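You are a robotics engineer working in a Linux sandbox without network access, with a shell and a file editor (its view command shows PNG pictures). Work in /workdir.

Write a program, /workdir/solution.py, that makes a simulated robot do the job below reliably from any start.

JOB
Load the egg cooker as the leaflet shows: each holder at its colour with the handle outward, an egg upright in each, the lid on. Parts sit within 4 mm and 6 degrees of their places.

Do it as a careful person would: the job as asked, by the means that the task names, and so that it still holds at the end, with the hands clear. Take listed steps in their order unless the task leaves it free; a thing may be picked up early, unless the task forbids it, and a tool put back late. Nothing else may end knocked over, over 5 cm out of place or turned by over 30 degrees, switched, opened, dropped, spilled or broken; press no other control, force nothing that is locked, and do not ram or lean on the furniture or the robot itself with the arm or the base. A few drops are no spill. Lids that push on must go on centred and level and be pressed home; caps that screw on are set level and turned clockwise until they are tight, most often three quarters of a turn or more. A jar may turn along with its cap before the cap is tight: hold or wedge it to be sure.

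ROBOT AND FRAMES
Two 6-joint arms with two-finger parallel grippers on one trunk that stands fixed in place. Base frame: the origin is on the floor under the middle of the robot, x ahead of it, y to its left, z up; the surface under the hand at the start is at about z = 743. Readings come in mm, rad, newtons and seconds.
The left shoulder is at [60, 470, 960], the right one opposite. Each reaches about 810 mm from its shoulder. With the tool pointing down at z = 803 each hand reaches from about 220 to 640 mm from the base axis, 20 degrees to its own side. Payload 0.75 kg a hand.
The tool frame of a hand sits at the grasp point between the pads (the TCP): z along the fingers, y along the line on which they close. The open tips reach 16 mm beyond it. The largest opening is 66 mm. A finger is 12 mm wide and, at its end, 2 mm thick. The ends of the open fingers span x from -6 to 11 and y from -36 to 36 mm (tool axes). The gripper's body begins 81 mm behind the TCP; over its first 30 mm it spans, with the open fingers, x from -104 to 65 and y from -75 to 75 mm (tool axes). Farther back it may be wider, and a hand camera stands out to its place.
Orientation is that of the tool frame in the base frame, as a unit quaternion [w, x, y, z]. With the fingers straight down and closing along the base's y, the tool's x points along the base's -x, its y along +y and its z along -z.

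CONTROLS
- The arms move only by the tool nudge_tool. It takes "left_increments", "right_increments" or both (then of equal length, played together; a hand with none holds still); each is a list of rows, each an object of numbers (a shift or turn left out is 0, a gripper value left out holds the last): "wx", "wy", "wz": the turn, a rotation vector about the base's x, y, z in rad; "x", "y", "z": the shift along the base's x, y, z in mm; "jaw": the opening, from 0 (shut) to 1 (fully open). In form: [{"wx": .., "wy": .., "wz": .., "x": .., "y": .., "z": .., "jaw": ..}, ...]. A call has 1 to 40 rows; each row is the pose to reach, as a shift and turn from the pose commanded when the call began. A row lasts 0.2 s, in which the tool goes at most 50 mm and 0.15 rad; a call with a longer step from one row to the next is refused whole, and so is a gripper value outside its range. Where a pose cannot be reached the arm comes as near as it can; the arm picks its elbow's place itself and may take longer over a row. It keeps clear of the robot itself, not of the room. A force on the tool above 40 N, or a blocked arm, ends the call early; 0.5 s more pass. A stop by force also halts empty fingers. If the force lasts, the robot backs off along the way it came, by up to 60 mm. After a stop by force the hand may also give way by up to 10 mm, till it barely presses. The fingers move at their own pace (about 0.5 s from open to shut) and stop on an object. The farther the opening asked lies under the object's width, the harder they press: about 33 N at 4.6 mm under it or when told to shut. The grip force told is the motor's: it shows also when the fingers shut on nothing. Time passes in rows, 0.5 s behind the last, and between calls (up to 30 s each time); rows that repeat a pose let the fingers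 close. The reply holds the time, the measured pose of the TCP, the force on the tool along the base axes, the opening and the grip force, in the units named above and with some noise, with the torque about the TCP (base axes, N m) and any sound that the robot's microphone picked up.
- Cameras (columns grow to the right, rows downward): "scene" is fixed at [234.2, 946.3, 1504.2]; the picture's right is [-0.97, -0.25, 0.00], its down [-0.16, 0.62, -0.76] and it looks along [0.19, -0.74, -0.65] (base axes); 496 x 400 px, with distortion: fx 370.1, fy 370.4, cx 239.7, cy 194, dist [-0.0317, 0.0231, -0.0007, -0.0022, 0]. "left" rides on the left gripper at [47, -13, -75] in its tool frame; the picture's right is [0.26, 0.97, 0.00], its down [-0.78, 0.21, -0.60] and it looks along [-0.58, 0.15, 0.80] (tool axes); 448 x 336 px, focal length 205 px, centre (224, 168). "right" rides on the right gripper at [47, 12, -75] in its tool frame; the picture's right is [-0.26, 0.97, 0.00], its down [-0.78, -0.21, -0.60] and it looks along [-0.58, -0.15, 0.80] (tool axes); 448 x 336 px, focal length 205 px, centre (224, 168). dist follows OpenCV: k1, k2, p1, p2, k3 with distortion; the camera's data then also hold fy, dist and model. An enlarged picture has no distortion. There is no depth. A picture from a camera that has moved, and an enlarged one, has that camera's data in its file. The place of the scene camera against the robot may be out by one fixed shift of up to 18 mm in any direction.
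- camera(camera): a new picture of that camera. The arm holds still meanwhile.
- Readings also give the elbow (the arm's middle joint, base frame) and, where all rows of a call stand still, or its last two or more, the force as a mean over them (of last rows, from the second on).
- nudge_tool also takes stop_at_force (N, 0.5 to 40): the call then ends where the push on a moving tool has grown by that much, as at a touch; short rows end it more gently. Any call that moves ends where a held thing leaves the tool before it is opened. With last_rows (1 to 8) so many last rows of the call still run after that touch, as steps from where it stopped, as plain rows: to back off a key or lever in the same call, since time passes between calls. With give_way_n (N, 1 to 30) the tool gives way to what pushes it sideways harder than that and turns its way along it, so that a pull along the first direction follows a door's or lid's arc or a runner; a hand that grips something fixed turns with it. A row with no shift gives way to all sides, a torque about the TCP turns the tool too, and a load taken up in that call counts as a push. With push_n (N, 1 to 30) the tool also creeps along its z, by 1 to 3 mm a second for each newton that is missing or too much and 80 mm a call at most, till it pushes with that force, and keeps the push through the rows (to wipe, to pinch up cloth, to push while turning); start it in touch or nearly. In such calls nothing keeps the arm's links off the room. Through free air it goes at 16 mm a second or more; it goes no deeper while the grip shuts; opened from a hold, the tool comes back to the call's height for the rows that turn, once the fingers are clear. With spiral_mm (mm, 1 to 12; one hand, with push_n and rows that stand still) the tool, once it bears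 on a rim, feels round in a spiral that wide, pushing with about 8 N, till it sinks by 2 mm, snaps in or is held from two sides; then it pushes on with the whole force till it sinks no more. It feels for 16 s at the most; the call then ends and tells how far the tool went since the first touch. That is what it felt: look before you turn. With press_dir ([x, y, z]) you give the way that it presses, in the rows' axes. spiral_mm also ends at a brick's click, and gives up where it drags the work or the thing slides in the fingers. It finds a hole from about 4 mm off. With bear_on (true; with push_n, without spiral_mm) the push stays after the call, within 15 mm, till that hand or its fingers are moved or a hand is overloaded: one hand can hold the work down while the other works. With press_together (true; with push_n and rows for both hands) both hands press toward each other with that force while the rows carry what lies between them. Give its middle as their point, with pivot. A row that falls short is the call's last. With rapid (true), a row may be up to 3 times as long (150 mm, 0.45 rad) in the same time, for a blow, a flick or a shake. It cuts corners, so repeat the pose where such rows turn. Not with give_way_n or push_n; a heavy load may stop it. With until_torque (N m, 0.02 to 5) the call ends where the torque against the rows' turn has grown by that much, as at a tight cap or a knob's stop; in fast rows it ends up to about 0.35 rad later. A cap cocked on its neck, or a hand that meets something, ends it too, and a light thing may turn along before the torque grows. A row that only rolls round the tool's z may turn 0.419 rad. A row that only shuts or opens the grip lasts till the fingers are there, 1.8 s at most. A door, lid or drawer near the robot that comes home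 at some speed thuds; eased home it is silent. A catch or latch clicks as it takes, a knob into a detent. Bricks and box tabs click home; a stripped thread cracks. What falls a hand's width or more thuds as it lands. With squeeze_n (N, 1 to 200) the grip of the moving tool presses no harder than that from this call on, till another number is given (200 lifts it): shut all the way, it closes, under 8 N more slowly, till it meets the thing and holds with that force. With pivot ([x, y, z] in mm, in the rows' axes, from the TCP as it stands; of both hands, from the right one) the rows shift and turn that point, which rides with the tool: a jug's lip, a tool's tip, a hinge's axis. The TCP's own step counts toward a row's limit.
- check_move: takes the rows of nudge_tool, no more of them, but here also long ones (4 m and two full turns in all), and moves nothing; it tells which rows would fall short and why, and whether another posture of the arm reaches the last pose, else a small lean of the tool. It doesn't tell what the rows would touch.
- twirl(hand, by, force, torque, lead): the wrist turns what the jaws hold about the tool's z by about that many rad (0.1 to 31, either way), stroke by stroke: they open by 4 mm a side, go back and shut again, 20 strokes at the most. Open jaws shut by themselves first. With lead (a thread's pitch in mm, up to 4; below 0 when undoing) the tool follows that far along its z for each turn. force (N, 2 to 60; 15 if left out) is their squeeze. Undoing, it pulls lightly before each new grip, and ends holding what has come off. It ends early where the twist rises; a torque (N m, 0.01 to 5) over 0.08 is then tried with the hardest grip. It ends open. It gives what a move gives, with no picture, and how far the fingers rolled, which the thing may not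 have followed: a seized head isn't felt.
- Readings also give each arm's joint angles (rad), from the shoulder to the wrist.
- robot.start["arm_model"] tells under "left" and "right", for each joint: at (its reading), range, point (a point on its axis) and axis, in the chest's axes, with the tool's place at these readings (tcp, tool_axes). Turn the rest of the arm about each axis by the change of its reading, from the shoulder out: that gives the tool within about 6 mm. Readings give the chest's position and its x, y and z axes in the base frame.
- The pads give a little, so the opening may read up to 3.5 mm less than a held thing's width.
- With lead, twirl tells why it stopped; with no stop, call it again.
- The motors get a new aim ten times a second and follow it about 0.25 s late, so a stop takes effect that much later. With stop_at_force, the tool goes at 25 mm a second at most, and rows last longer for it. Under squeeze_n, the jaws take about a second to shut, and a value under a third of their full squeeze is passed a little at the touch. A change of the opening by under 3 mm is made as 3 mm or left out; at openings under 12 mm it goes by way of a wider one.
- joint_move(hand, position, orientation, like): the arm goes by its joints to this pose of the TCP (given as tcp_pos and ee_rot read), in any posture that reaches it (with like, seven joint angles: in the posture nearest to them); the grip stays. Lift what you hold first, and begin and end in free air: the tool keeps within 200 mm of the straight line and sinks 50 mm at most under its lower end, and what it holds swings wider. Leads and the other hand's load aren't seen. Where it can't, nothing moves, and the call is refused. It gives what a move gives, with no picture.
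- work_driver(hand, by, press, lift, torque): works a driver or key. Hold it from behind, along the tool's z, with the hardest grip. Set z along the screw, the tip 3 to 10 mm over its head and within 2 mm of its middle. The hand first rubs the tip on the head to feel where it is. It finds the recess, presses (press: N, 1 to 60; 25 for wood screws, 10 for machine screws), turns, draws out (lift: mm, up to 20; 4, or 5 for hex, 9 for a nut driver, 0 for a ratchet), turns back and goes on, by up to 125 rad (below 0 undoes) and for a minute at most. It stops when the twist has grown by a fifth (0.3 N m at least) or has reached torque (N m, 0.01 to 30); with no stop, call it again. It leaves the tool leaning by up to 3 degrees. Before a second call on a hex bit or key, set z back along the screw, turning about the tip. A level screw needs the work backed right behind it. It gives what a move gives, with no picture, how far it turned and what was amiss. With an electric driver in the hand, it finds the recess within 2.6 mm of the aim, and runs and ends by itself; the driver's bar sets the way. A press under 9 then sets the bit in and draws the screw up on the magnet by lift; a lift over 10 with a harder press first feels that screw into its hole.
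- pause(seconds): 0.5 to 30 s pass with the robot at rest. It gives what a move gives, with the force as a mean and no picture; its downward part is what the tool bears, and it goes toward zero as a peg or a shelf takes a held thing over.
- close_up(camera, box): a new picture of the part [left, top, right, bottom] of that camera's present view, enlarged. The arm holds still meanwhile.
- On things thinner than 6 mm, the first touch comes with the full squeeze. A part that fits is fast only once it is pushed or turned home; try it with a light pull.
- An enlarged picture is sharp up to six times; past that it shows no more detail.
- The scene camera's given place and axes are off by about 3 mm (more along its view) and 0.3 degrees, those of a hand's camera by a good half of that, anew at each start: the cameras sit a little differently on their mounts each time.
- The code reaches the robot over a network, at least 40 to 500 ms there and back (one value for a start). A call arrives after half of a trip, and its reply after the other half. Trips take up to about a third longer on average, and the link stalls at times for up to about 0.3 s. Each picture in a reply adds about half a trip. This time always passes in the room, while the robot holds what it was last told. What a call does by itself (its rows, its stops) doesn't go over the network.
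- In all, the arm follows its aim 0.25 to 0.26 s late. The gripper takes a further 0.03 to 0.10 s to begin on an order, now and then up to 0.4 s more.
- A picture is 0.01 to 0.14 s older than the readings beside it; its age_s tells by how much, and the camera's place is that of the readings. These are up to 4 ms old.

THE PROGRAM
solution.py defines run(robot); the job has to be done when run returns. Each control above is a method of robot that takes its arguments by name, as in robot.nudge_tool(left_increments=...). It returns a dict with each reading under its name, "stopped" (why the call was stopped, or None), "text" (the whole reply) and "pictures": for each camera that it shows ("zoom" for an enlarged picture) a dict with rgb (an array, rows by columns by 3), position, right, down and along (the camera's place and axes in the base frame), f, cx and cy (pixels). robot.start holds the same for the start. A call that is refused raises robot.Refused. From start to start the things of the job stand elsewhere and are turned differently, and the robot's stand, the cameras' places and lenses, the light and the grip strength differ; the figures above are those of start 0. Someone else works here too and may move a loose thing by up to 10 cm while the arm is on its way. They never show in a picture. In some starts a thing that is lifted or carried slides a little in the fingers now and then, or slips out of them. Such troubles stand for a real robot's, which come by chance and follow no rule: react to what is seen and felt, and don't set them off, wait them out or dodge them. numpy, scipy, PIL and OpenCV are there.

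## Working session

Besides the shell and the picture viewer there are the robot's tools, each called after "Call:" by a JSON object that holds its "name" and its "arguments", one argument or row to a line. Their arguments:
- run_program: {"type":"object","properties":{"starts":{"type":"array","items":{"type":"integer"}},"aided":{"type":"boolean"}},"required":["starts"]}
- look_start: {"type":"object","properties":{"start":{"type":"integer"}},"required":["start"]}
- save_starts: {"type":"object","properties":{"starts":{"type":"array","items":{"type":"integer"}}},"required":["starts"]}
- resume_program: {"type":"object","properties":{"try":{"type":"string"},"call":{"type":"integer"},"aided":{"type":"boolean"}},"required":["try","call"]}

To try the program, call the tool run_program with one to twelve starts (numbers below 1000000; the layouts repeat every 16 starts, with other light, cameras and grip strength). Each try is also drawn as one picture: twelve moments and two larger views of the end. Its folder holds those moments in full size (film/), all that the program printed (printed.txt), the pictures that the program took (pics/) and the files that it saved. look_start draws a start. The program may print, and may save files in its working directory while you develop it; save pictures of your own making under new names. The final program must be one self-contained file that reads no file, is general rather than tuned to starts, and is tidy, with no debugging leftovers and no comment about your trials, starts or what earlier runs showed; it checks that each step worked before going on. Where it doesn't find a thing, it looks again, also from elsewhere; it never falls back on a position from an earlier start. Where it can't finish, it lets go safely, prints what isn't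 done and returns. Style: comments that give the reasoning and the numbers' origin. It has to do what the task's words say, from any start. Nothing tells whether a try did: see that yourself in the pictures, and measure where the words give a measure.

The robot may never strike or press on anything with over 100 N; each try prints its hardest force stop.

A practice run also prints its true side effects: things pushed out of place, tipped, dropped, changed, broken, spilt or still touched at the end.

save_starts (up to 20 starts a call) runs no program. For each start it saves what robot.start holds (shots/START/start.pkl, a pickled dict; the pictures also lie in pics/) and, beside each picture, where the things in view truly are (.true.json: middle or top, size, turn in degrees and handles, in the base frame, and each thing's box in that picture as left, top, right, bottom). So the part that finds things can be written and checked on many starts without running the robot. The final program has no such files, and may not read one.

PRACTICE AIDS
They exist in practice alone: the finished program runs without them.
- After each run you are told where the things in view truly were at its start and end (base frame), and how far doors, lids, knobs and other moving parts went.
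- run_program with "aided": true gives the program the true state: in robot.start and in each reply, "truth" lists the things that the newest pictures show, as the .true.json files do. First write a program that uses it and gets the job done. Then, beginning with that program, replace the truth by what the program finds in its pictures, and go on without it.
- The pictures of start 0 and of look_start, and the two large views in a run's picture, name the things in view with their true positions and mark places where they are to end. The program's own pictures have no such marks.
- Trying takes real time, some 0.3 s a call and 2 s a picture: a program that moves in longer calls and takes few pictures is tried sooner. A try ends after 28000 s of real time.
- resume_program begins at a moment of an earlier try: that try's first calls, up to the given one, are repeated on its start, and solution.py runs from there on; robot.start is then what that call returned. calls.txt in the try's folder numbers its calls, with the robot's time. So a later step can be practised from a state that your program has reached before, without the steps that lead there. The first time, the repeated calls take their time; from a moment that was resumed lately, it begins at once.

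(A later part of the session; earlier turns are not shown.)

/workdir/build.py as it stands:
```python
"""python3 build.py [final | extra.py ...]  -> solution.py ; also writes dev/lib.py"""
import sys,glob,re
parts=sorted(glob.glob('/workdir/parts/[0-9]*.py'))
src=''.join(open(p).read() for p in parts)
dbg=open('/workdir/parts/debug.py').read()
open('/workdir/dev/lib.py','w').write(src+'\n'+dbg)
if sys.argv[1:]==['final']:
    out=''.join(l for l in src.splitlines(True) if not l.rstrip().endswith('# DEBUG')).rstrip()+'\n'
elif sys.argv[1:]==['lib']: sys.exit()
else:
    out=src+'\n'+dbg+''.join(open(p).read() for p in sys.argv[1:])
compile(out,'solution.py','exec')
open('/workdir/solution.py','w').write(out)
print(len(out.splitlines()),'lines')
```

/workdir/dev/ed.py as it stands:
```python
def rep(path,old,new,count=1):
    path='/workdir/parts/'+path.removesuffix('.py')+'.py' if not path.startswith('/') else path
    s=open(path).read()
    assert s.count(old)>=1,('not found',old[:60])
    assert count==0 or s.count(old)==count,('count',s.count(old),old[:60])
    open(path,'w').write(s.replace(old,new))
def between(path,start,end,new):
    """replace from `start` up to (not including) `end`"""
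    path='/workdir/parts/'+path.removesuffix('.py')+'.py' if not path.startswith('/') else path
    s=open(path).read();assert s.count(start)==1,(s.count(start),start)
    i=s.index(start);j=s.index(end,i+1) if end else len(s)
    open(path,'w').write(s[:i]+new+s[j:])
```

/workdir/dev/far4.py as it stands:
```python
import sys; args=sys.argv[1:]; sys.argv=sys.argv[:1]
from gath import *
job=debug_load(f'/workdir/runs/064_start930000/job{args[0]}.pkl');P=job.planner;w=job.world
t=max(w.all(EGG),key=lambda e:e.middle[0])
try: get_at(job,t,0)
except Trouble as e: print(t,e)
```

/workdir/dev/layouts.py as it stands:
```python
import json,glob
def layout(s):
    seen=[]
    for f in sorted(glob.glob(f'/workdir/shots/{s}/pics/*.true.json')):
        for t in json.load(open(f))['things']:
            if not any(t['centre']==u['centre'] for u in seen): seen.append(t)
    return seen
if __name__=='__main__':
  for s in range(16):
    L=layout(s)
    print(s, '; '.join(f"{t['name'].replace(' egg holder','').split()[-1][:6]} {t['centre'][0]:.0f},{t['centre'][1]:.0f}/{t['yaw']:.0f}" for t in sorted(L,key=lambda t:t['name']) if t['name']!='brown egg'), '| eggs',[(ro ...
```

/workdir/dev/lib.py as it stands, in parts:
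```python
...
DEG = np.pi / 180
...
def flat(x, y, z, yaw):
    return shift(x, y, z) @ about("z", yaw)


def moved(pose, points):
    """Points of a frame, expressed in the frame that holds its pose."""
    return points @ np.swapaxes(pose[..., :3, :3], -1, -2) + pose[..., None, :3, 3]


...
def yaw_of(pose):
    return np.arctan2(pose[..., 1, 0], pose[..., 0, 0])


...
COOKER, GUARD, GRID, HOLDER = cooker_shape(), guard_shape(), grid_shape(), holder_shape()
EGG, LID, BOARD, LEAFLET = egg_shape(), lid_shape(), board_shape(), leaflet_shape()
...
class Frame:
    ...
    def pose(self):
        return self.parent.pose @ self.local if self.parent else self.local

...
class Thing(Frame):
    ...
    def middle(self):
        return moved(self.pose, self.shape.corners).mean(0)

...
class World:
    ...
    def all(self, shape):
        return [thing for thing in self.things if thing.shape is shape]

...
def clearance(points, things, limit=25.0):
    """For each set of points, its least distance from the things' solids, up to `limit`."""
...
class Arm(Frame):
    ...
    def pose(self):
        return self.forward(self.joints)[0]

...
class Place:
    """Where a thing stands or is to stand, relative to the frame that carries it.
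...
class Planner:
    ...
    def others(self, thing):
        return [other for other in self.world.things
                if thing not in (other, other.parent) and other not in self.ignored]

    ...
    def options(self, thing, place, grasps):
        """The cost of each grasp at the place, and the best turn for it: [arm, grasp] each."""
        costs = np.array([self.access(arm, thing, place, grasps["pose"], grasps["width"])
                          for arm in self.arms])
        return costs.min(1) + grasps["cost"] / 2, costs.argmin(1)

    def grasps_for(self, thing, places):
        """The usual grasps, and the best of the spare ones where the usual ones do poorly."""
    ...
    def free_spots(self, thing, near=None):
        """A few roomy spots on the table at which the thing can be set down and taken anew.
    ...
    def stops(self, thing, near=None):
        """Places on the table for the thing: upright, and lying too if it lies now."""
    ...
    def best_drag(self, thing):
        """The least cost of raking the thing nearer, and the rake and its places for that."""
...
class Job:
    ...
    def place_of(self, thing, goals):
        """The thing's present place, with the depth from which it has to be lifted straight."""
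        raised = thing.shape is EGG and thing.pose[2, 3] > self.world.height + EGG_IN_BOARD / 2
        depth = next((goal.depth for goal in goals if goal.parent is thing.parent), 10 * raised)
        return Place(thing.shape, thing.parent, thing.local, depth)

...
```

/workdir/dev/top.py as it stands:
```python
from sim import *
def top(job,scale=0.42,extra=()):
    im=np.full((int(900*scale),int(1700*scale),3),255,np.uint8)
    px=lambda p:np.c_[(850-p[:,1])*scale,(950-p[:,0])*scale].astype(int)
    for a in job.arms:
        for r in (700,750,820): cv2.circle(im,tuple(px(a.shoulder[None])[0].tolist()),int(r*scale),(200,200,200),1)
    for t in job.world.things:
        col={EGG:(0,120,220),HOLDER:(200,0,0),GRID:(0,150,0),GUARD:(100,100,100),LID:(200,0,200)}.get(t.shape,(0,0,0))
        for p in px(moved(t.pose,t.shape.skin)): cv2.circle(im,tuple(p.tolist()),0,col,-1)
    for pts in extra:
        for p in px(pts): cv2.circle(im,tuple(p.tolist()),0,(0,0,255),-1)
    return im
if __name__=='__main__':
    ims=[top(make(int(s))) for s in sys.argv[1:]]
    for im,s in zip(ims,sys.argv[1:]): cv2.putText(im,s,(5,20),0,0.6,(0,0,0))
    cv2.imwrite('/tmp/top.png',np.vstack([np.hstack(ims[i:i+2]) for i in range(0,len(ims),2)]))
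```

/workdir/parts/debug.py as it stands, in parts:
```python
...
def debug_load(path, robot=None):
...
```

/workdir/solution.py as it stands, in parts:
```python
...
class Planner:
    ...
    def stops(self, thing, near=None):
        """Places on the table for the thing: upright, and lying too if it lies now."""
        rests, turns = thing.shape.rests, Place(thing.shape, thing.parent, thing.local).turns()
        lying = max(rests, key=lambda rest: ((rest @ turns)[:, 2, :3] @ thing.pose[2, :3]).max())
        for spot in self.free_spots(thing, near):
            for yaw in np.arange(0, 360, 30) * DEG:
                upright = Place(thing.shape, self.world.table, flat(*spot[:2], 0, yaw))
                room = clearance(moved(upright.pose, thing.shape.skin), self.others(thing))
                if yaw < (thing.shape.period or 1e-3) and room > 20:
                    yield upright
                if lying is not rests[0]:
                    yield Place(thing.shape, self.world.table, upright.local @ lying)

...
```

```bash
cd /workdir/dev && export OMP_NUM_THREADS=1 && cat /tmp/g1.txt; cat > far5.py <<'EOF'
from top import *
job=debug_load('/workdir/runs/064_start930000/job10.pkl');P=job.planner;w=job.world
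egg=max(w.all(EGG),key=lambda e:e.middle[0])
c,(rake,places)=P.best_drag(egg);print(c,len(places))
st=job.place_of(rake,places);gr=P.grasps_for(rake,(st,places[0]))
lv=np.max([P.options(rake,p,gr)[0] for p in places],0);ok=np.isfinite(lv[1]);print('rake grasps',[(int(g['width']),round(np.arcsin(g['pose'][2,0])/DEG),round(float(x),1)) for g,x in zip(gr[ok],lv[1][ok])])
tk=P.options(rake,st,gr)[0];print(tk.min(1))
for s in P.stops(rake):
    o=P.options(rake,s,gr)[0]
    if s.pose[1,3]<300: print(s.pose[:2,3],round(yaw_of(s.pose)/DEG),o.min(1),(o+tk).min(1),(o+lv).min(1))
for spot in P.free_spots(rake)[:3]:
  for y in range(0,180,10):
    s=Place(GRID,w.table,flat(*spot[:2],0,y*DEG));o=P.options(rake,s,gr[ok])[0]
    if np.isfinite(o[1].min()): print('fine',spot,y,round(float(clearance(moved(s.pose,GRID.skin),P.others(rake)))),round(o[1].min(),1))
cv2.imwrite('/tmp/top.png',top(job,0.55,[moved(p.pose,GRID.corners) for p in places]))
EOF
python3 far5.py
```

```text
0 egg 172 aside egg 0 52s 13.313676662011268 6
rake grasps [(24, -42, 4.2)]
[0.1 0. ]
[320. -30.] 0 [0.1 0. ] [0.3 0.1] [inf inf]
[320. -30.] 30 [0.2 0. ] [0.3 0.1] [inf inf]
[320. -30.] 60 [0.1 0. ] [0.3 0.1] [inf inf]
[320. -30.] 90 [0.1 0. ] [0.2 0.1] [inf inf]
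[320. -30.] 120 [0.1 0. ] [0.3 0.1] [inf inf]
[320. -30.] 150 [0.1 0.1] [0.2 0.1] [inf inf]
[290.  30.] 90 [0.  0.1] [0.2 0.1] [inf inf]
fine [290.   30.  747.4] 100 25 8.9
fine [290.   30.  747.4] 110 13 3.6
fine [290.   30.  747.4] 120 6 3.6
fine [290.   30.  747.4] 130 6 3.6
fine [290.   30.  747.4] 140 6 3.6
fine [290.   30.  747.4] 150 6 3.8
fine [380.  -30.  747.4] 150 6 10.3
```

View /tmp/top.png

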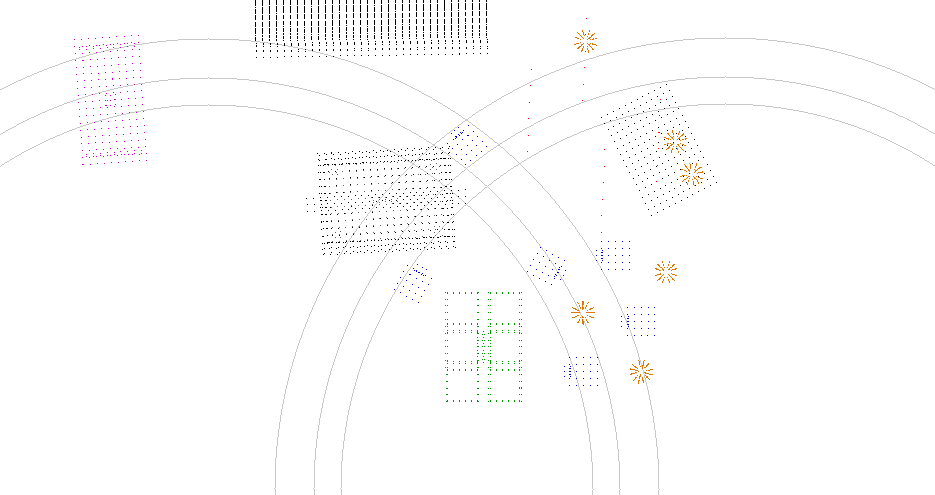

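```bash
cd /workdir && export OMP_NUM_THREADS=1 && pkill -f far4.py; python3 - <<'EOF'
import sys; sys.path.insert(0,'dev')
from ed import *
rep('6_plan','''        for spot in self.free_spots(thing, near):
            for yaw in np.arange(0, 360, 30) * DEG:
''','''        step = 10 if thing.shape is GRID else 30    # as a rake it may need one particular grasp
        for spot in self.free_spots(thing, near):
            for yaw in np.arange(0, 360, step) * DEG:
''')
EOF
python3 build.py lib; cd dev; (timeout 100 python3 sim.py 3 > /tmp/g1.txt 2>&1 &); timeout 100 python3 far4.py 10; cat /tmp/g1.txt; cd ..; rm -rf parts_v14; cp -r parts parts_v14; python3 build.py final && awk 'length>100' solution.py | head; python3 /tmp/names.py | grep -v "unused local"; grep -n -i -E "debug|truth|open\(|pickle" solution.py | head; python3 -c "import runpy; runpy.run_path('solution.py')"; cp solution.py dev/final_065.py
```

```text
0 egg 172 by holder grid 6 45s right 4.0 16 right 24.0 14 now [ 725.2 -208.   775.9] 37 -> [320. -30.]
2443 lines
unused top []
unused methods []
unused attrs set()
```

```bash
cd /workdir/dev && export OMP_NUM_THREADS=1; cat /tmp/g1.txt; time timeout 150 python3 sim.py 3; cd ..; cmp solution.py dev/final_065.py
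```

```text
3 L0>0 L0>0 R0L0>7w12 R1L0>3w12 R0L0>1w12 R0>0w12 R0>0w18 R0L0>0w12 R0L0>6(r-15,z6) R0L0>2 R1L0>4(r12,z3) R1L0>15(r27,z3) R1L0>2 R1L0>9(r6,z6) L0>0
real	2m4.522s
user	1m59.786s
sys	0m3.935s
```

Call:
{"name": "run_program", "arguments": {
  "starts": [930012,930013,930014,930015,930016,930017,930018,930019,930020,930021,930022,930023]
}}

```text
start 930012: the program ran to its end; ended at 2112 s after 1074 calls; force stops 0; side effects: none; picture: runs/065_start930012/film.png
truly, at the start (base frame, mm): element guard middle [525.0, 432.0, 754.0], turned 159.0 degrees; holder grid middle [745.0, 417.0, 763.0], turned -90.0 degrees; red egg holder middle [589.0, -203.0, 794.0], turned 73.0 degrees; brown egg middle [514.0, -304.0, 771.0], turned -116.0 degrees; yellow egg holder middle [315.0, 135.0, 794.0], turned 2.0 degrees; brown egg middle [485.0, -364.0, 771.0], turned -116.0 degrees; green egg holder middle [531.0, -104.0, 794.0], turned 74.0 degrees; brown egg middle [573.0, -333.0, 771.0], turned -116.0 degrees; blue egg holder middle [509.0, -176.0, 794.0], turned -94.0 degrees; brown egg middle [544.0, -392.0, 771.0], turned -116.0 degrees; white egg holder middle [556.0, -28.0, 794.0], turned -91.0 degrees; brown egg middle [753.0, -293.0, 765.0], turned -44.0 degrees; black egg holder middle [302.0, -30.0, 794.0], turned -29.0 degrees; brown egg middle [604.0, -421.0, 771.0], turned -116.0 degrees; cooker lid middle [551.0, 649.0, 753.0], turned -177.0 degrees
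truly, at the end (base frame, mm): element guard middle [560.0, 147.0, 784.0], turned 85.0 degrees; holder grid middle [559.0, 147.0, 805.0], turned -95.0 degrees; red egg holder middle [520.0, 221.0, 836.0], turned 85.0 degrees; brown egg middle [596.0, 143.0, 813.0], turned -58.0 degrees; yellow egg holder middle [517.0, 150.0, 836.0], turned 85.0 degrees; brown egg middle [590.0, 75.0, 813.0], turned -101.0 degrees; green egg holder middle [511.0, 80.0, 836.0], turned 85.0 degrees; brown egg middle [515.0, 80.0, 813.0], turned -167.0 degrees; blue egg holder middle [606.0, 213.0, 836.0], turned -95.0 degrees; brown egg middle [602.0, 214.0, 813.0], turned 27.0 degrees; white egg holder middle [601.0, 142.0, 836.0], turned -95.0 degrees; brown egg middle [525.0, 220.0, 813.0], turned -145.0 degrees; black egg holder middle [595.0, 75.0, 836.0], turned -94.0 degrees; brown egg middle [521.0, 150.0, 813.0], turned 134.0 degrees; cooker lid middle [560.0, 148.0, 857.0], turned 86.0 degrees
The egg cooker is loaded.

start 930013: the program ran to its end; ended at 7771 s after 3090 calls; force stops 0; side effects: none; picture: runs/065_start930013/film.png
truly, at the start (base frame, mm): element guard middle [400.0, 402.0, 760.0], turned -16.0 degrees; holder grid middle [769.0, 363.0, 769.0], turned -129.0 degrees; red egg holder middle [568.0, -255.0, 800.0], turned 89.0 degrees; brown egg middle [284.0, -343.0, 771.0], turned -37.0 degrees; yellow egg holder middle [332.0, -19.0, 800.0], turned -2.0 degrees; brown egg middle [317.0, -424.0, 771.0], turned 86.0 degrees; green egg holder middle [626.0, -179.0, 800.0], turned 81.0 degrees; brown egg middle [597.0, -341.0, 777.0], turned -99.0 degrees; blue egg holder middle [450.0, -276.0, 800.0], turned 1.0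 degrees; brown egg middle [559.0, -490.0, 771.0], turned 24.0 degrees; white egg holder middle [590.0, -77.0, 800.0], turned 115.0 degrees; brown egg middle [663.0, -351.0, 777.0], turned -99.0 degrees; black egg holder middle [417.0, -130.0, 800.0], turned -96.0 degrees; brown egg middle [653.0, -416.0, 777.0], turned -99.0 degrees; cooker lid middle [590.0, 638.0, 759.0], turned 158.0 degrees; egg board middle [592.0, -374.0, 753.0], turned -99.0 degrees
truly, at the end (base frame, mm): element guard middle [546.0, 89.0, 790.0], turned 85.0 degrees; holder grid middle [544.0, 89.0, 811.0], turned -94.0 degrees; red egg holder middle [507.0, 163.0, 842.0], turned 85.0 degrees; brown egg middle [284.0, -343.0, 771.0], turned -37.0 degrees; yellow egg holder middle [501.0, 93.0, 842.0], turned 84.0 degrees; brown egg middle [281.0, 93.0, 764.0], turned 13.0 degrees; green egg holder middle [498.0, 24.0, 842.0], turned 86.0 degrees; brown egg middle [582.0, 86.0, 819.0], turned -52.0 degrees; blue egg holder middle [592.0, 155.0, 842.0], turned -95.0 degrees; brown egg middle [577.0, 16.0, 819.0], turned 28.0 degrees; white egg holder middle [586.0, 85.0, 842.0], turned -95.0 degrees; brown egg middle [502.0, 24.0, 819.0], turned -66.0 degrees; black egg holder middle [582.0, 16.0, 842.0], turned -95.0 degrees; brown egg middle [588.0, 156.0, 819.0], turned 24.0 degrees; cooker lid middle [590.0, 638.0, 759.0], turned 158.0 degrees
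Trouble: the egg for the yellow mark is not found
Trouble: the egg for the red mark is not found
Trouble: the egg for the yellow mark is not found
Trouble: the egg for the red mark is not found
Trouble: the egg for the yellow mark is not found
Trouble: the egg for the red mark is not found
Trouble: the egg for the yellow mark is not found
Trouble: the egg for the red mark is not found
Trouble: the egg for the yellow mark is not found
Trouble: the egg for the red mark is not found
Trouble: the egg for the yellow mark is not found
Trouble: the egg for the red mark is not found
Trouble: the egg for the yellow mark is not found
Trouble: the egg is no longer where it was
Trouble: the egg may have fallen over
Trouble: the egg is no longer where it was
Giving up: nothing more may go in while a part is out of its place
Not in place: the egg for the yellow mark, the egg for the red mark, the lid

start 930014: the program ran to its end; ended at 2347 s after 1118 calls; force stops 0; side effects: none; picture: runs/065_start930014/film.png
truly, at the start (base frame, mm): element guard middle [364.0, 284.0, 747.0], turned -70.0 degrees; holder grid middle [762.0, 314.0, 756.0], turned -92.0 degrees; red egg holder middle [618.0, -294.0, 787.0], turned -62.0 degrees; brown egg middle [518.0, -374.0, 765.0], turned -91.0 degrees; yellow egg holder middle [422.0, -128.0, 787.0], turned -32.0 degrees; brown egg middle [517.0, -440.0, 765.0], turned -91.0 degrees; green egg holder middle [622.0, -204.0, 787.0], turned -16.0 degrees; brown egg middle [584.0, -375.0, 765.0], turned -91.0 degrees; blue egg holder middle [378.0, -325.0, 787.0], turned -149.0 degrees; brown egg middle [556.0, -553.0, 759.0], turned -80.0 degrees; white egg holder middle [523.0, -156.0, 787.0], turned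 -100.0 degrees; brown egg middle [650.0, -377.0, 765.0], turned -91.0 degrees; black egg holder middle [471.0, -279.0, 787.0], turned -129.0 degrees; brown egg middle [648.0, -443.0, 765.0], turned -91.0 degrees; cooker lid middle [560.0, 519.0, 746.0], turned -99.0 degrees; egg board middle [583.0, -408.0, 740.0], turned -91.0 degrees
truly, at the end (base frame, mm): element guard middle [529.0, 48.0, 777.0], turned -92.0 degrees; holder grid middle [529.0, 49.0, 798.0], turned -92.0 degrees; red egg holder middle [489.0, 120.0, 829.0], turned 88.0 degrees; brown egg middle [567.0, 47.0, 806.0], turned -68.0 degrees; yellow egg holder middle [485.0, 51.0, 829.0], turned 86.0 degrees; brown egg middle [565.0, -24.0, 806.0], turned -61.0 degrees; green egg holder middle [484.0, -18.0, 829.0], turned 88.0 degrees; brown egg middle [489.0, -18.0, 806.0], turned -126.0 degrees; blue egg holder middle [573.0, 117.0, 829.0], turned -92.0 degrees; brown egg middle [569.0, 117.0, 806.0], turned 20.0 degrees; white egg holder middle [572.0, 47.0, 829.0], turned -92.0 degrees; brown egg middle [493.0, 119.0, 806.0], turned 83.0 degrees; black egg holder middle [570.0, -24.0, 829.0], turned -92.0 degrees; brown egg middle [490.0, 51.0, 806.0], turned -32.0 degrees; cooker lid middle [532.0, 48.0, 850.0], turned -91.0 degrees
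The egg cooker is loaded.

start 930015: the program ran to its end; ended at 2547 s after 1147 calls; force stops 0; side effects: none; picture: runs/065_start930015/film.png
truly, at the start (base frame, mm): element guard middle [325.0, 354.0, 747.0], turned -129.0 degrees; holder grid middle [659.0, 376.0, 756.0], turned -88.0 degrees; red egg holder middle [609.0, -266.0, 787.0], turned 116.0 degrees; brown egg middle [468.0, -382.0, 765.0], turned -91.0 degrees; yellow egg holder middle [305.0, -33.0, 787.0], turned 113.0 degrees; brown egg middle [466.0, -448.0, 765.0], turned -91.0 degrees; green egg holder middle [637.0, -149.0, 787.0], turned 106.0 degrees; brown egg middle [534.0, -384.0, 765.0], turned -91.0 degrees; blue egg holder middle [348.0, -166.0, 787.0], turned -147.0 degrees; brown egg middle [532.0, -450.0, 765.0], turned -91.0 degrees; white egg holder middle [675.0, -41.0, 787.0], turned 60.0 degrees; brown egg middle [600.0, -385.0, 765.0], turned -91.0 degrees; black egg holder middle [488.0, -146.0, 787.0], turned 84.0 degrees; brown egg middle [711.0, -322.0, 759.0], turned -101.0 degrees; cooker lid middle [536.0, 576.0, 746.0], turned -11.0 degrees; egg board middle [533.0, -417.0, 740.0], turned -91.0 degrees
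truly, at the end (base frame, mm): element guard middle [527.0, 88.0, 777.0], turned 89.0 degrees; holder grid middle [528.0, 87.0, 798.0], turned -90.0 degrees; red egg holder middle [485.0, 156.0, 829.0], turned 89.0 degrees; brown egg middle [565.0, 87.0, 806.0], turned -38.0 degrees; yellow egg holder middle [483.0, 88.0, 829.0], turned 90.0 degrees; brown egg middle [564.0, 17.0, 806.0], turned -62.0 degrees; green egg holder middle [485.0, 17.0, 829.0], turned 90.0 degrees; brown egg middle [490.0, 17.0, 806.0], turned -122.0 degrees; blue egg holder middle [571.0, 157.0, 829.0], turned -90.0 degrees; brown egg middle [566.0, 157.0, 806.0], turned 33.0 degrees; white egg holder middle [570.0, 87.0, 829.0], turned -90.0 degrees; brown egg middle [488.0, 88.0, 806.0], turned -139.0 degrees; black egg holder middle [569.0, 17.0, 829.0], turned -90.0 degrees; brown egg middle [490.0, 156.0, 806.0], turned 129.0 degrees; cooker lid middle [527.0, 87.0, 850.0], turned -91.0 degrees
The egg cooker is loaded.

start 930016: the program ran to its end; ended at 866 s after 429 calls; force stops 0; side effects: none; picture: runs/065_start930016/film.png
truly, at the start (base frame, mm): element guard middle [271.0, 272.0, 751.0], turned 39.0 degrees; holder grid middle [564.0, 351.0, 760.0], turned 69.0 degrees; red egg holder middle [641.0, -173.0, 791.0], turned 75.0 degrees; brown egg middle [503.0, -405.0, 768.0], turned -63.0 degrees; yellow egg holder middle [338.0, 41.0, 791.0], turned -119.0 degrees; brown egg middle [533.0, -464.0, 768.0], turned -63.0 degrees; green egg holder middle [552.0, -212.0, 791.0], turned 117.0 degrees; brown egg middle [562.0, -375.0, 768.0], turned -63.0 degrees; blue egg holder middle [464.0, -261.0, 791.0], turned -83.0 degrees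; brown egg middle [592.0, -434.0, 768.0], turned -63.0 degrees; white egg holder middle [590.0, -53.0, 791.0], turned -50.0 degrees; brown egg middle [774.0, -271.0, 762.0], turned -164.0 degrees; black egg holder middle [364.0, -203.0, 791.0], turned 152.0 degrees; brown egg middle [700.0, -253.0, 762.0], turned -104.0 degrees; cooker lid middle [667.0, 592.0, 750.0], turned -176.0 degrees; egg board middle [577.0, -404.0, 744.0], turned -63.0 degrees
truly, at the end (base frame, mm): element guard middle [271.0, 272.0, 751.0], turned 39.0 degrees; holder grid middle [564.0, 351.0, 760.0], turned 69.0 degrees; red egg holder middle [641.0, -173.0, 791.0], turned 75.0 degrees; brown egg middle [503.0, -405.0, 768.0], turned -63.0 degrees; yellow egg holder middle [338.0, 41.0, 791.0], turned -119.0 degrees; brown egg middle [533.0, -464.0, 768.0], turned -63.0 degrees; green egg holder middle [552.0, -212.0, 791.0], turned 117.0 degrees; brown egg middle [562.0, -375.0, 768.0], turned -63.0 degrees; blue egg holder middle [464.0, -261.0, 791.0], turned -83.0 degrees; brown egg middle [592.0, -434.0, 768.0], turned -63.0 degrees; white egg holder middle [590.0, -53.0, 791.0], turned -50.0 degrees; brown egg middle [774.0, -271.0, 762.0], turned -164.0 degrees; black egg holder middle [364.0, -203.0, 791.0], turned 152.0 degrees; brown egg middle [700.0, -253.0, 762.0], turned -104.0 degrees; cooker lid middle [667.0, 592.0, 750.0], turned -176.0 degrees
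Trouble: no hand can bring the element guard to its place
Trouble: no hand can bring the element guard to its place
Trouble: no hand can bring the element guard to its place
Trouble: no hand can bring the element guard to its place
Trouble: no hand can bring the element guard to its place
Trouble: no hand can bring the element guard to its place
Trouble: no hand can bring the element guard to its place
Trouble: no hand can bring the element guard to its place
Giving up: nothing more may go in while a part is out of its place
Not in place: the element guard, the holder grid, the holder for the black mark, the holder for the white mark, the holder for the blue mark, the holder for the green mark, the holder for the yellow mark, the holder for the red mark, the egg for the black mark, the egg for the white mark, the egg for the blue mark, the egg for the green mark, the egg for the yellow mark, the egg for the red mark, the lid

start 930017: the program ran to its end; ended at 1098 s after 528 calls; force stops 0; side effects: none; picture: runs/065_start930017/film.png
truly, at the start (base frame, mm): element guard middle [459.0, 354.0, 764.0], turned 134.0 degrees; holder grid middle [726.0, 408.0, 773.0], turned 104.0 degrees; red egg holder middle [834.0, -192.0, 804.0], turned 98.0 degrees; brown egg middle [750.0, -293.0, 782.0], turned -79.0 degrees; yellow egg holder middle [570.0, -78.0, 804.0], turned 84.0 degrees; brown egg middle [763.0, -358.0, 782.0], turned -79.0 degrees; green egg holder middle [685.0, -136.0, 804.0], turned 105.0 degrees; brown egg middle [815.0, -280.0, 782.0], turned -79.0 degrees; blue egg holder middle [619.0, -273.0, 804.0], turned -79.0 degrees; brown egg middle [756.0, -449.0, 776.0], turned -138.0 degrees; white egg holder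 middle [758.0, -76.0, 804.0], turned -101.0 degrees; brown egg middle [879.0, -268.0, 782.0], turned -79.0 degrees; black egg holder middle [485.0, -164.0, 804.0], turned 52.0 degrees; brown egg middle [892.0, -332.0, 782.0], turned -79.0 degrees; cooker lid middle [471.0, 605.0, 763.0], turned -9.0 degrees
truly, at the end (base frame, mm): element guard middle [459.0, 354.0, 764.0], turned 134.0 degrees; holder grid middle [726.0, 408.0, 773.0], turned 104.0 degrees; red egg holder middle [834.0, -192.0, 804.0], turned 98.0 degrees; brown egg middle [750.0, -293.0, 782.0], turned -79.0 degrees; yellow egg holder middle [570.0, -78.0, 804.0], turned 84.0 degrees; brown egg middle [763.0, -358.0, 782.0], turned -79.0 degrees; green egg holder middle [685.0, -136.0, 804.0], turned 105.0 degrees; brown egg middle [815.0, -280.0, 782.0], turned -79.0 degrees; blue egg holder middle [619.0, -273.0, 804.0], turned -79.0 degrees; brown egg middle [756.0, -449.0, 776.0], turned -138.0 degrees; white egg holder middle [758.0, -76.0, 804.0], turned -101.0 degrees; brown egg middle [879.0, -268.0, 782.0], turned -79.0 degrees; black egg holder middle [485.0, -164.0, 804.0], turned 52.0 degrees; brown egg middle [892.0, -332.0, 782.0], turned -79.0 degrees; cooker lid middle [471.0, 605.0, 763.0], turned -9.0 degrees
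Trouble: no hand can bring the element guard to its place
Trouble: no hand can bring the element guard to its place
Trouble: no hand can bring the element guard to its place
Trouble: no hand can bring the element guard to its place
Trouble: no hand can bring the element guard to its place
Trouble: no hand can bring the element guard to its place
Trouble: no hand can bring the element guard to its place
Trouble: no hand can bring the element guard to its place
Giving up: nothing more may go in while a part is out of its place
Not in place: the element guard, the holder grid, the holder for the black mark, the holder for the white mark, the holder for the blue mark, the holder for the green mark, the holder for the yellow mark, the holder for the red mark, the egg for the black mark, the egg for the white mark, the egg for the blue mark, the egg for the green mark, the egg for the yellow mark, the egg for the red mark, the lid

start 930018: the program ran to its end; ended at 1815 s after 1018 calls; force stops 0; side effects: none; picture: runs/065_start930018/film.png
truly, at the start (base frame, mm): element guard middle [362.0, 441.0, 752.0], turned 1.0 degrees; holder grid middle [782.0, 425.0, 761.0], turned -94.0 degrees; red egg holder middle [611.0, -190.0, 792.0], turned 75.0 degrees; brown egg middle [520.0, -278.0, 770.0], turned -94.0 degrees; yellow egg holder middle [397.0, 9.0, 792.0], turned 114.0 degrees; brown egg middle [515.0, -343.0, 770.0], turned -94.0 degrees; green egg holder middle [621.0, -105.0, 792.0], turned 97.0 degrees; brown egg middle [586.0, -282.0, 770.0], turned -94.0 degrees; blue egg holder middle [426.0, -223.0, 792.0], turned -109.0 degrees; brown egg middle [581.0, -348.0, 770.0], turned -94.0 degrees; white egg holder middle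 [494.0, -35.0, 792.0], turned -95.0 degrees; brown egg middle [773.0, -265.0, 764.0], turned -6.0 degrees; black egg holder middle [474.0, -136.0, 792.0], turned -48.0 degrees; brown egg middle [778.0, -331.0, 764.0], turned 101.0 degrees; cooker lid middle [741.0, 623.0, 751.0], turned 7.0 degrees; egg board middle [584.0, -315.0, 745.0], turned -94.0 degrees
truly, at the end (base frame, mm): element guard middle [553.0, 145.0, 782.0], turned 88.0 degrees; holder grid middle [553.0, 144.0, 803.0], turned -92.0 degrees; red egg holder middle [511.0, 215.0, 834.0], turned 88.0 degrees; brown egg middle [590.0, 143.0, 811.0], turned -53.0 degrees; yellow egg holder middle [511.0, 145.0, 834.0], turned 88.0 degrees; brown egg middle [588.0, 74.0, 811.0], turned -88.0 degrees; green egg holder middle [507.0, 75.0, 834.0], turned 88.0 degrees; brown egg middle [512.0, 75.0, 812.0], turned -128.0 degrees; blue egg holder middle [597.0, 213.0, 834.0], turned -92.0 degrees; brown egg middle [592.0, 213.0, 812.0], turned 21.0 degrees; white egg holder middle [594.0, 143.0, 834.0], turned -92.0 degrees; brown egg middle [516.0, 215.0, 812.0], turned -103.0 degrees; black egg holder middle [592.0, 74.0, 834.0], turned -91.0 degrees; brown egg middle [515.0, 145.0, 811.0], turned 42.0 degrees; cooker lid middle [554.0, 145.0, 855.0], turned -92.0 degrees
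The egg cooker is loaded.

start 930019: the program ran to its end; ended at 2186 s after 1045 calls; force stops 0; side effects: none; picture: runs/065_start930019/film.png
truly, at the start (base frame, mm): element guard middle [297.0, 335.0, 759.0], turned -110.0 degrees; holder grid middle [538.0, 449.0, 768.0], turned -111.0 degrees; red egg holder middle [623.0, -192.0, 799.0], turned 96.0 degrees; brown egg middle [569.0, -289.0, 777.0], turned -79.0 degrees; yellow egg holder middle [357.0, 8.0, 799.0], turned -179.0 degrees; brown egg middle [399.0, -338.0, 771.0], turned -95.0 degrees; green egg holder middle [607.0, -84.0, 799.0], turned 77.0 degrees; brown egg middle [633.0, -276.0, 777.0], turned -79.0 degrees; blue egg holder middle [338.0, -83.0, 799.0], turned 152.0 degrees; brown egg middle [646.0, -340.0, 777.0], turned -79.0 degrees; white egg holder middle [612.0, 5.0, 799.0], turned -170.0 degrees; brown egg middle [698.0, -263.0, 777.0], turned -79.0 degrees; black egg holder middle [465.0, -51.0, 799.0], turned -163.0 degrees; brown egg middle [711.0, -327.0, 777.0], turned -79.0 degrees; cooker lid middle [579.0, 662.0, 758.0], turned 13.0 degrees
truly, at the end (base frame, mm): element guard middle [503.0, 164.0, 789.0], turned -82.0 degrees; holder grid middle [503.0, 163.0, 810.0], turned 98.0 degrees; red egg holder middle [449.0, 226.0, 841.0], turned 98.0 degrees; brown egg middle [541.0, 169.0, 818.0], turned 2.0 degrees; yellow egg holder middle [461.0, 157.0, 841.0], turned 98.0 degrees; brown egg middle [550.0, 99.0, 818.0], turned -64.0 degrees; green egg holder middle [470.0, 88.0, 841.0], turned 98.0 degrees; brown egg middle [475.0, 88.0, 818.0], turned -127.0 degrees; blue egg holder middle [535.0, 240.0, 841.0], turned -82.0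 degrees; brown egg middle [531.0, 239.0, 818.0], turned 62.0 degrees; white egg holder middle [546.0, 170.0, 841.0], turned -82.0 degrees; brown egg middle [453.0, 226.0, 818.0], turned 169.0 degrees; black egg holder middle [554.0, 99.0, 841.0], turned -82.0 degrees; brown egg middle [466.0, 158.0, 818.0], turned -133.0 degrees; cooker lid middle [504.0, 164.0, 862.0], turned -82.0 degrees
Trouble: the lid is no longer where it was
The egg cooker is loaded.

start 930020: the program ran to its end; ended at 2418 s after 1232 calls; force stops 0; side effects: none; picture: runs/065_start930020/film.png
truly, at the start (base frame, mm): element guard middle [458.0, 383.0, 767.0], turned 16.0 degrees; holder grid middle [691.0, 413.0, 776.0], turned -70.0 degrees; red egg holder middle [629.0, -208.0, 807.0], turned 98.0 degrees; brown egg middle [534.0, -316.0, 784.0], turned -82.0 degrees; yellow egg holder middle [391.0, -81.0, 807.0], turned 145.0 degrees; brown egg middle [643.0, -453.0, 778.0], turned 69.0 degrees; green egg holder middle [521.0, -107.0, 807.0], turned -54.0 degrees; brown egg middle [599.0, -306.0, 784.0], turned -82.0 degrees; blue egg holder middle [506.0, -233.0, 807.0], turned 119.0 degrees; brown egg middle [609.0, -372.0, 784.0], turned -82.0 degrees; white egg holder middle [626.0, -65.0, 807.0], turned -84.0 degrees; brown egg middle [665.0, -297.0, 784.0], turned -82.0 degrees; black egg holder middle [389.0, -190.0, 807.0], turned 78.0 degrees; brown egg middle [783.0, -377.0, 778.0], turned -17.0 degrees; cooker lid middle [454.0, 615.0, 766.0], turned 30.0 degrees
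truly, at the end (base frame, mm): element guard middle [520.0, 105.0, 797.0], turned -79.0 degrees; holder grid middle [519.0, 106.0, 818.0], turned -79.0 degrees; red egg holder middle [462.0, 167.0, 849.0], turned 101.0 degrees; brown egg middle [571.0, 44.0, 826.0], turned -47.0 degrees; yellow egg holder middle [478.0, 96.0, 849.0], turned 101.0 degrees; brown egg middle [496.0, 29.0, 826.0], turned 33.0 degrees; green egg holder middle [491.0, 28.0, 849.0], turned 101.0 degrees; brown egg middle [542.0, 182.0, 826.0], turned 42.0 degrees; blue egg holder middle [546.0, 183.0, 849.0], turned -79.0 degrees; brown egg middle [556.0, 113.0, 826.0], turned -30.0 degrees; white egg holder middle [561.0, 113.0, 849.0], turned -78.0 degrees; brown egg middle [482.0, 97.0, 826.0], turned -173.0 degrees; black egg holder middle [576.0, 45.0, 849.0], turned -79.0 degrees; brown egg middle [467.0, 168.0, 826.0], turned -144.0 degrees; cooker lid middle [519.0, 105.0, 870.0], turned -79.0 degrees
Trouble: the egg may have fallen over
The egg cooker is loaded.

start 930021: the program ran to its end; ended at 1917 s after 1065 calls; force stops 0; side effects: none; picture: runs/065_start930021/film.png
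truly, at the start (base frame, mm): element guard middle [394.0, 415.0, 752.0], turned 84.0 degrees; holder grid middle [784.0, 405.0, 761.0], turned 21.0 degrees; red egg holder middle [563.0, -200.0, 792.0], turned 80.0 degrees; brown egg middle [369.0, -207.0, 764.0], turned -80.0 degrees; yellow egg holder middle [385.0, -75.0, 792.0], turned 104.0 degrees; brown egg middle [444.0, -275.0, 764.0], turned 35.0 degrees; green egg holder middle [616.0, -109.0, 792.0], turned -19.0 degrees; brown egg middle [627.0, -308.0, 770.0], turned -75.0 degrees; blue egg holder middle [459.0, -187.0, 792.0], turned 5.0 degrees; brown egg middle [644.0, -372.0, 770.0], turned -75.0 degrees; white egg holder middle [616.0, -24.0, 792.0], turned 88.0 degrees; brown egg middle [690.0, -291.0, 770.0], turned -75.0 degrees; black egg holder middle [350.0, 42.0, 792.0], turned -58.0 degrees; brown egg middle [708.0, -354.0, 770.0], turned -75.0 degrees; cooker lid middle [676.0, 653.0, 751.0], turned -5.0 degrees
truly, at the end (base frame, mm): element guard middle [512.0, 145.0, 782.0], turned 88.0 degrees; holder grid middle [512.0, 145.0, 803.0], turned -91.0 degrees; red egg holder middle [471.0, 215.0, 834.0], turned 88.0 degrees; brown egg middle [550.0, 73.0, 811.0], turned -67.0 degrees; yellow egg holder middle [468.0, 146.0, 834.0], turned 89.0 degrees; brown egg middle [551.0, 143.0, 811.0], turned 104.0 degrees; green egg holder middle [467.0, 75.0, 834.0], turned 89.0 degrees; brown egg middle [553.0, 213.0, 811.0], turned 53.0 degrees; blue egg holder middle [557.0, 213.0, 834.0], turned -91.0 degrees; brown egg middle [472.0, 75.0, 811.0], turned -121.0 degrees; white egg holder middle [556.0, 143.0, 834.0], turned -92.0 degrees; brown egg middle [472.0, 145.0, 811.0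], turned -150.0 degrees; black egg holder middle [555.0, 73.0, 834.0], turned -91.0 degrees; brown egg middle [475.0, 215.0, 811.0], turned -164.0 degrees; cooker lid middle [512.0, 145.0, 855.0], turned -91.0 degrees
The egg cooker is loaded.

start 930022: the program ran to its end; ended at 1887 s after 1037 calls; force stops 0; side effects: none; picture: runs/065_start930022/film.png
truly, at the start (base frame, mm): element guard middle [458.0, 400.0, 766.0], turned -114.0 degrees; holder grid middle [747.0, 425.0, 775.0], turned -158.0 degrees; red egg holder middle [595.0, -194.0, 806.0], turned 101.0 degrees; brown egg middle [547.0, -299.0, 783.0], turned -84.0 degrees; yellow egg holder middle [364.0, 39.0, 806.0], turned -138.0 degrees; brown egg middle [470.0, -420.0, 777.0], turned 153.0 degrees; green egg holder middle [585.0, -119.0, 806.0], turned 94.0 degrees; brown egg middle [613.0, -291.0, 783.0], turned -84.0 degrees; blue egg holder middle [450.0, -252.0, 806.0], turned -92.0 degrees; brown egg middle [631.0, -436.0, 777.0], turned 13.0 degrees; white egg holder middle [617.0, -37.0, 806.0], turned 124.0 degrees; brown egg middle [678.0, -284.0, 783.0], turned -84.0 degrees; black egg holder middle [399.0, -98.0, 806.0], turned -96.0 degrees; brown egg middle [774.0, -363.0, 777.0], turned -60.0 degrees; cooker lid middle [408.0, 620.0, 765.0], turned 0.0 degrees
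truly, at the end (base frame, mm): element guard middle [517.0, 128.0, 796.0], turned 95.0 degrees; holder grid middle [516.0, 129.0, 817.0], turned 96.0 degrees; red egg holder middle [466.0, 195.0, 848.0], turned 96.0 degrees; brown egg middle [555.0, 133.0, 825.0], turned -24.0 degrees; yellow egg holder middle [473.0, 125.0, 848.0], turned 96.0 degrees; brown egg middle [561.0, 63.0, 825.0], turned -170.0 degrees; green egg holder middle [481.0, 54.0, 848.0], turned 96.0 degrees; brown egg middle [486.0, 55.0, 825.0], turned -124.0 degrees; blue egg holder middle [552.0, 203.0, 848.0], turned -85.0 degrees; brown egg middle [548.0, 203.0, 825.0], turned 119.0 degrees; white egg holder middle [559.0, 134.0, 848.0], turned -84.0 degrees; brown egg middle [478.0, 125.0, 825.0], turned 170.0 degrees; black egg holder middle [566.0, 64.0, 848.0], turned -84.0 degrees; brown egg middle [470.0, 196.0, 825.0], turned -122.0 degrees; cooker lid middle [517.0, 129.0, 869.0], turned -85.0 degrees
The egg cooker is loaded.

start 930023: the program ran to its end; ended at 2185 s after 1070 calls; force stops 0; side effects: none; picture: runs/065_start930023/film.png
truly, at the start (base frame, mm): element guard middle [380.0, 459.0, 754.0], turned 128.0 degrees; holder grid middle [762.0, 470.0, 763.0], turned -91.0 degrees; red egg holder middle [611.0, -135.0, 794.0], turned 68.0 degrees; brown egg middle [522.0, -215.0, 771.0], turned -93.0 degrees; yellow egg holder middle [412.0, 2.0, 794.0], turned 20.0 degrees; brown egg middle [474.0, -382.0, 765.0], turned 171.0 degrees; green egg holder middle [519.0, 28.0, 794.0], turned 85.0 degrees; brown egg middle [588.0, -219.0, 771.0], turned -93.0 degrees; blue egg holder middle [353.0, -81.0, 794.0], turned 173.0 degrees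; brown egg middle [544.0, -371.0, 765.0], turned -124.0 degrees; white egg holder middle [702.0, 55.0, 794.0], turned -74.0 degrees; brown egg middle [654.0, -223.0, 771.0], turned -93.0 degrees; black egg holder middle [500.0, -67.0, 794.0], turned -117.0 degrees; brown egg middle [732.0, -212.0, 765.0], turned 15.0 degrees; cooker lid middle [525.0, 720.0, 753.0], turned 51.0 degrees
truly, at the end (base frame, mm): element guard middle [547.0, 206.0, 784.0], turned 87.0 degrees; holder grid middle [547.0, 206.0, 805.0], turned -93.0 degrees; red egg holder middle [507.0, 278.0, 836.0], turned 87.0 degrees; brown egg middle [588.0, 275.0, 813.0], turned 34.0 degrees; yellow egg holder middle [505.0, 209.0, 836.0], turned 87.0 degrees; brown egg middle [582.0, 135.0, 813.0], turned -169.0 degrees; green egg holder middle [499.0, 139.0, 836.0], turned 87.0 degrees; brown egg middle [503.0, 139.0, 813.0], turned -159.0 degrees; blue egg holder middle [593.0, 274.0, 836.0], turned -93.0 degrees; brown egg middle [584.0, 203.0, 813.0], turned -53.0 degrees; white egg holder middle [588.0, 202.0, 836.0], turned -93.0 degrees; brown egg middle [509.0, 209.0, 813.0], turned -126.0 degrees; black egg holder middle [586.0, 134.0, 836.0], turned -93.0 degrees; brown egg middle [512.0, 278.0, 813.0], turned -92.0 degrees; cooker lid middle [547.0, 206.0, 857.0], turned 87.0 degrees
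Trouble: the black holder does not fit its place as it is held
The egg cooker is loaded.
```

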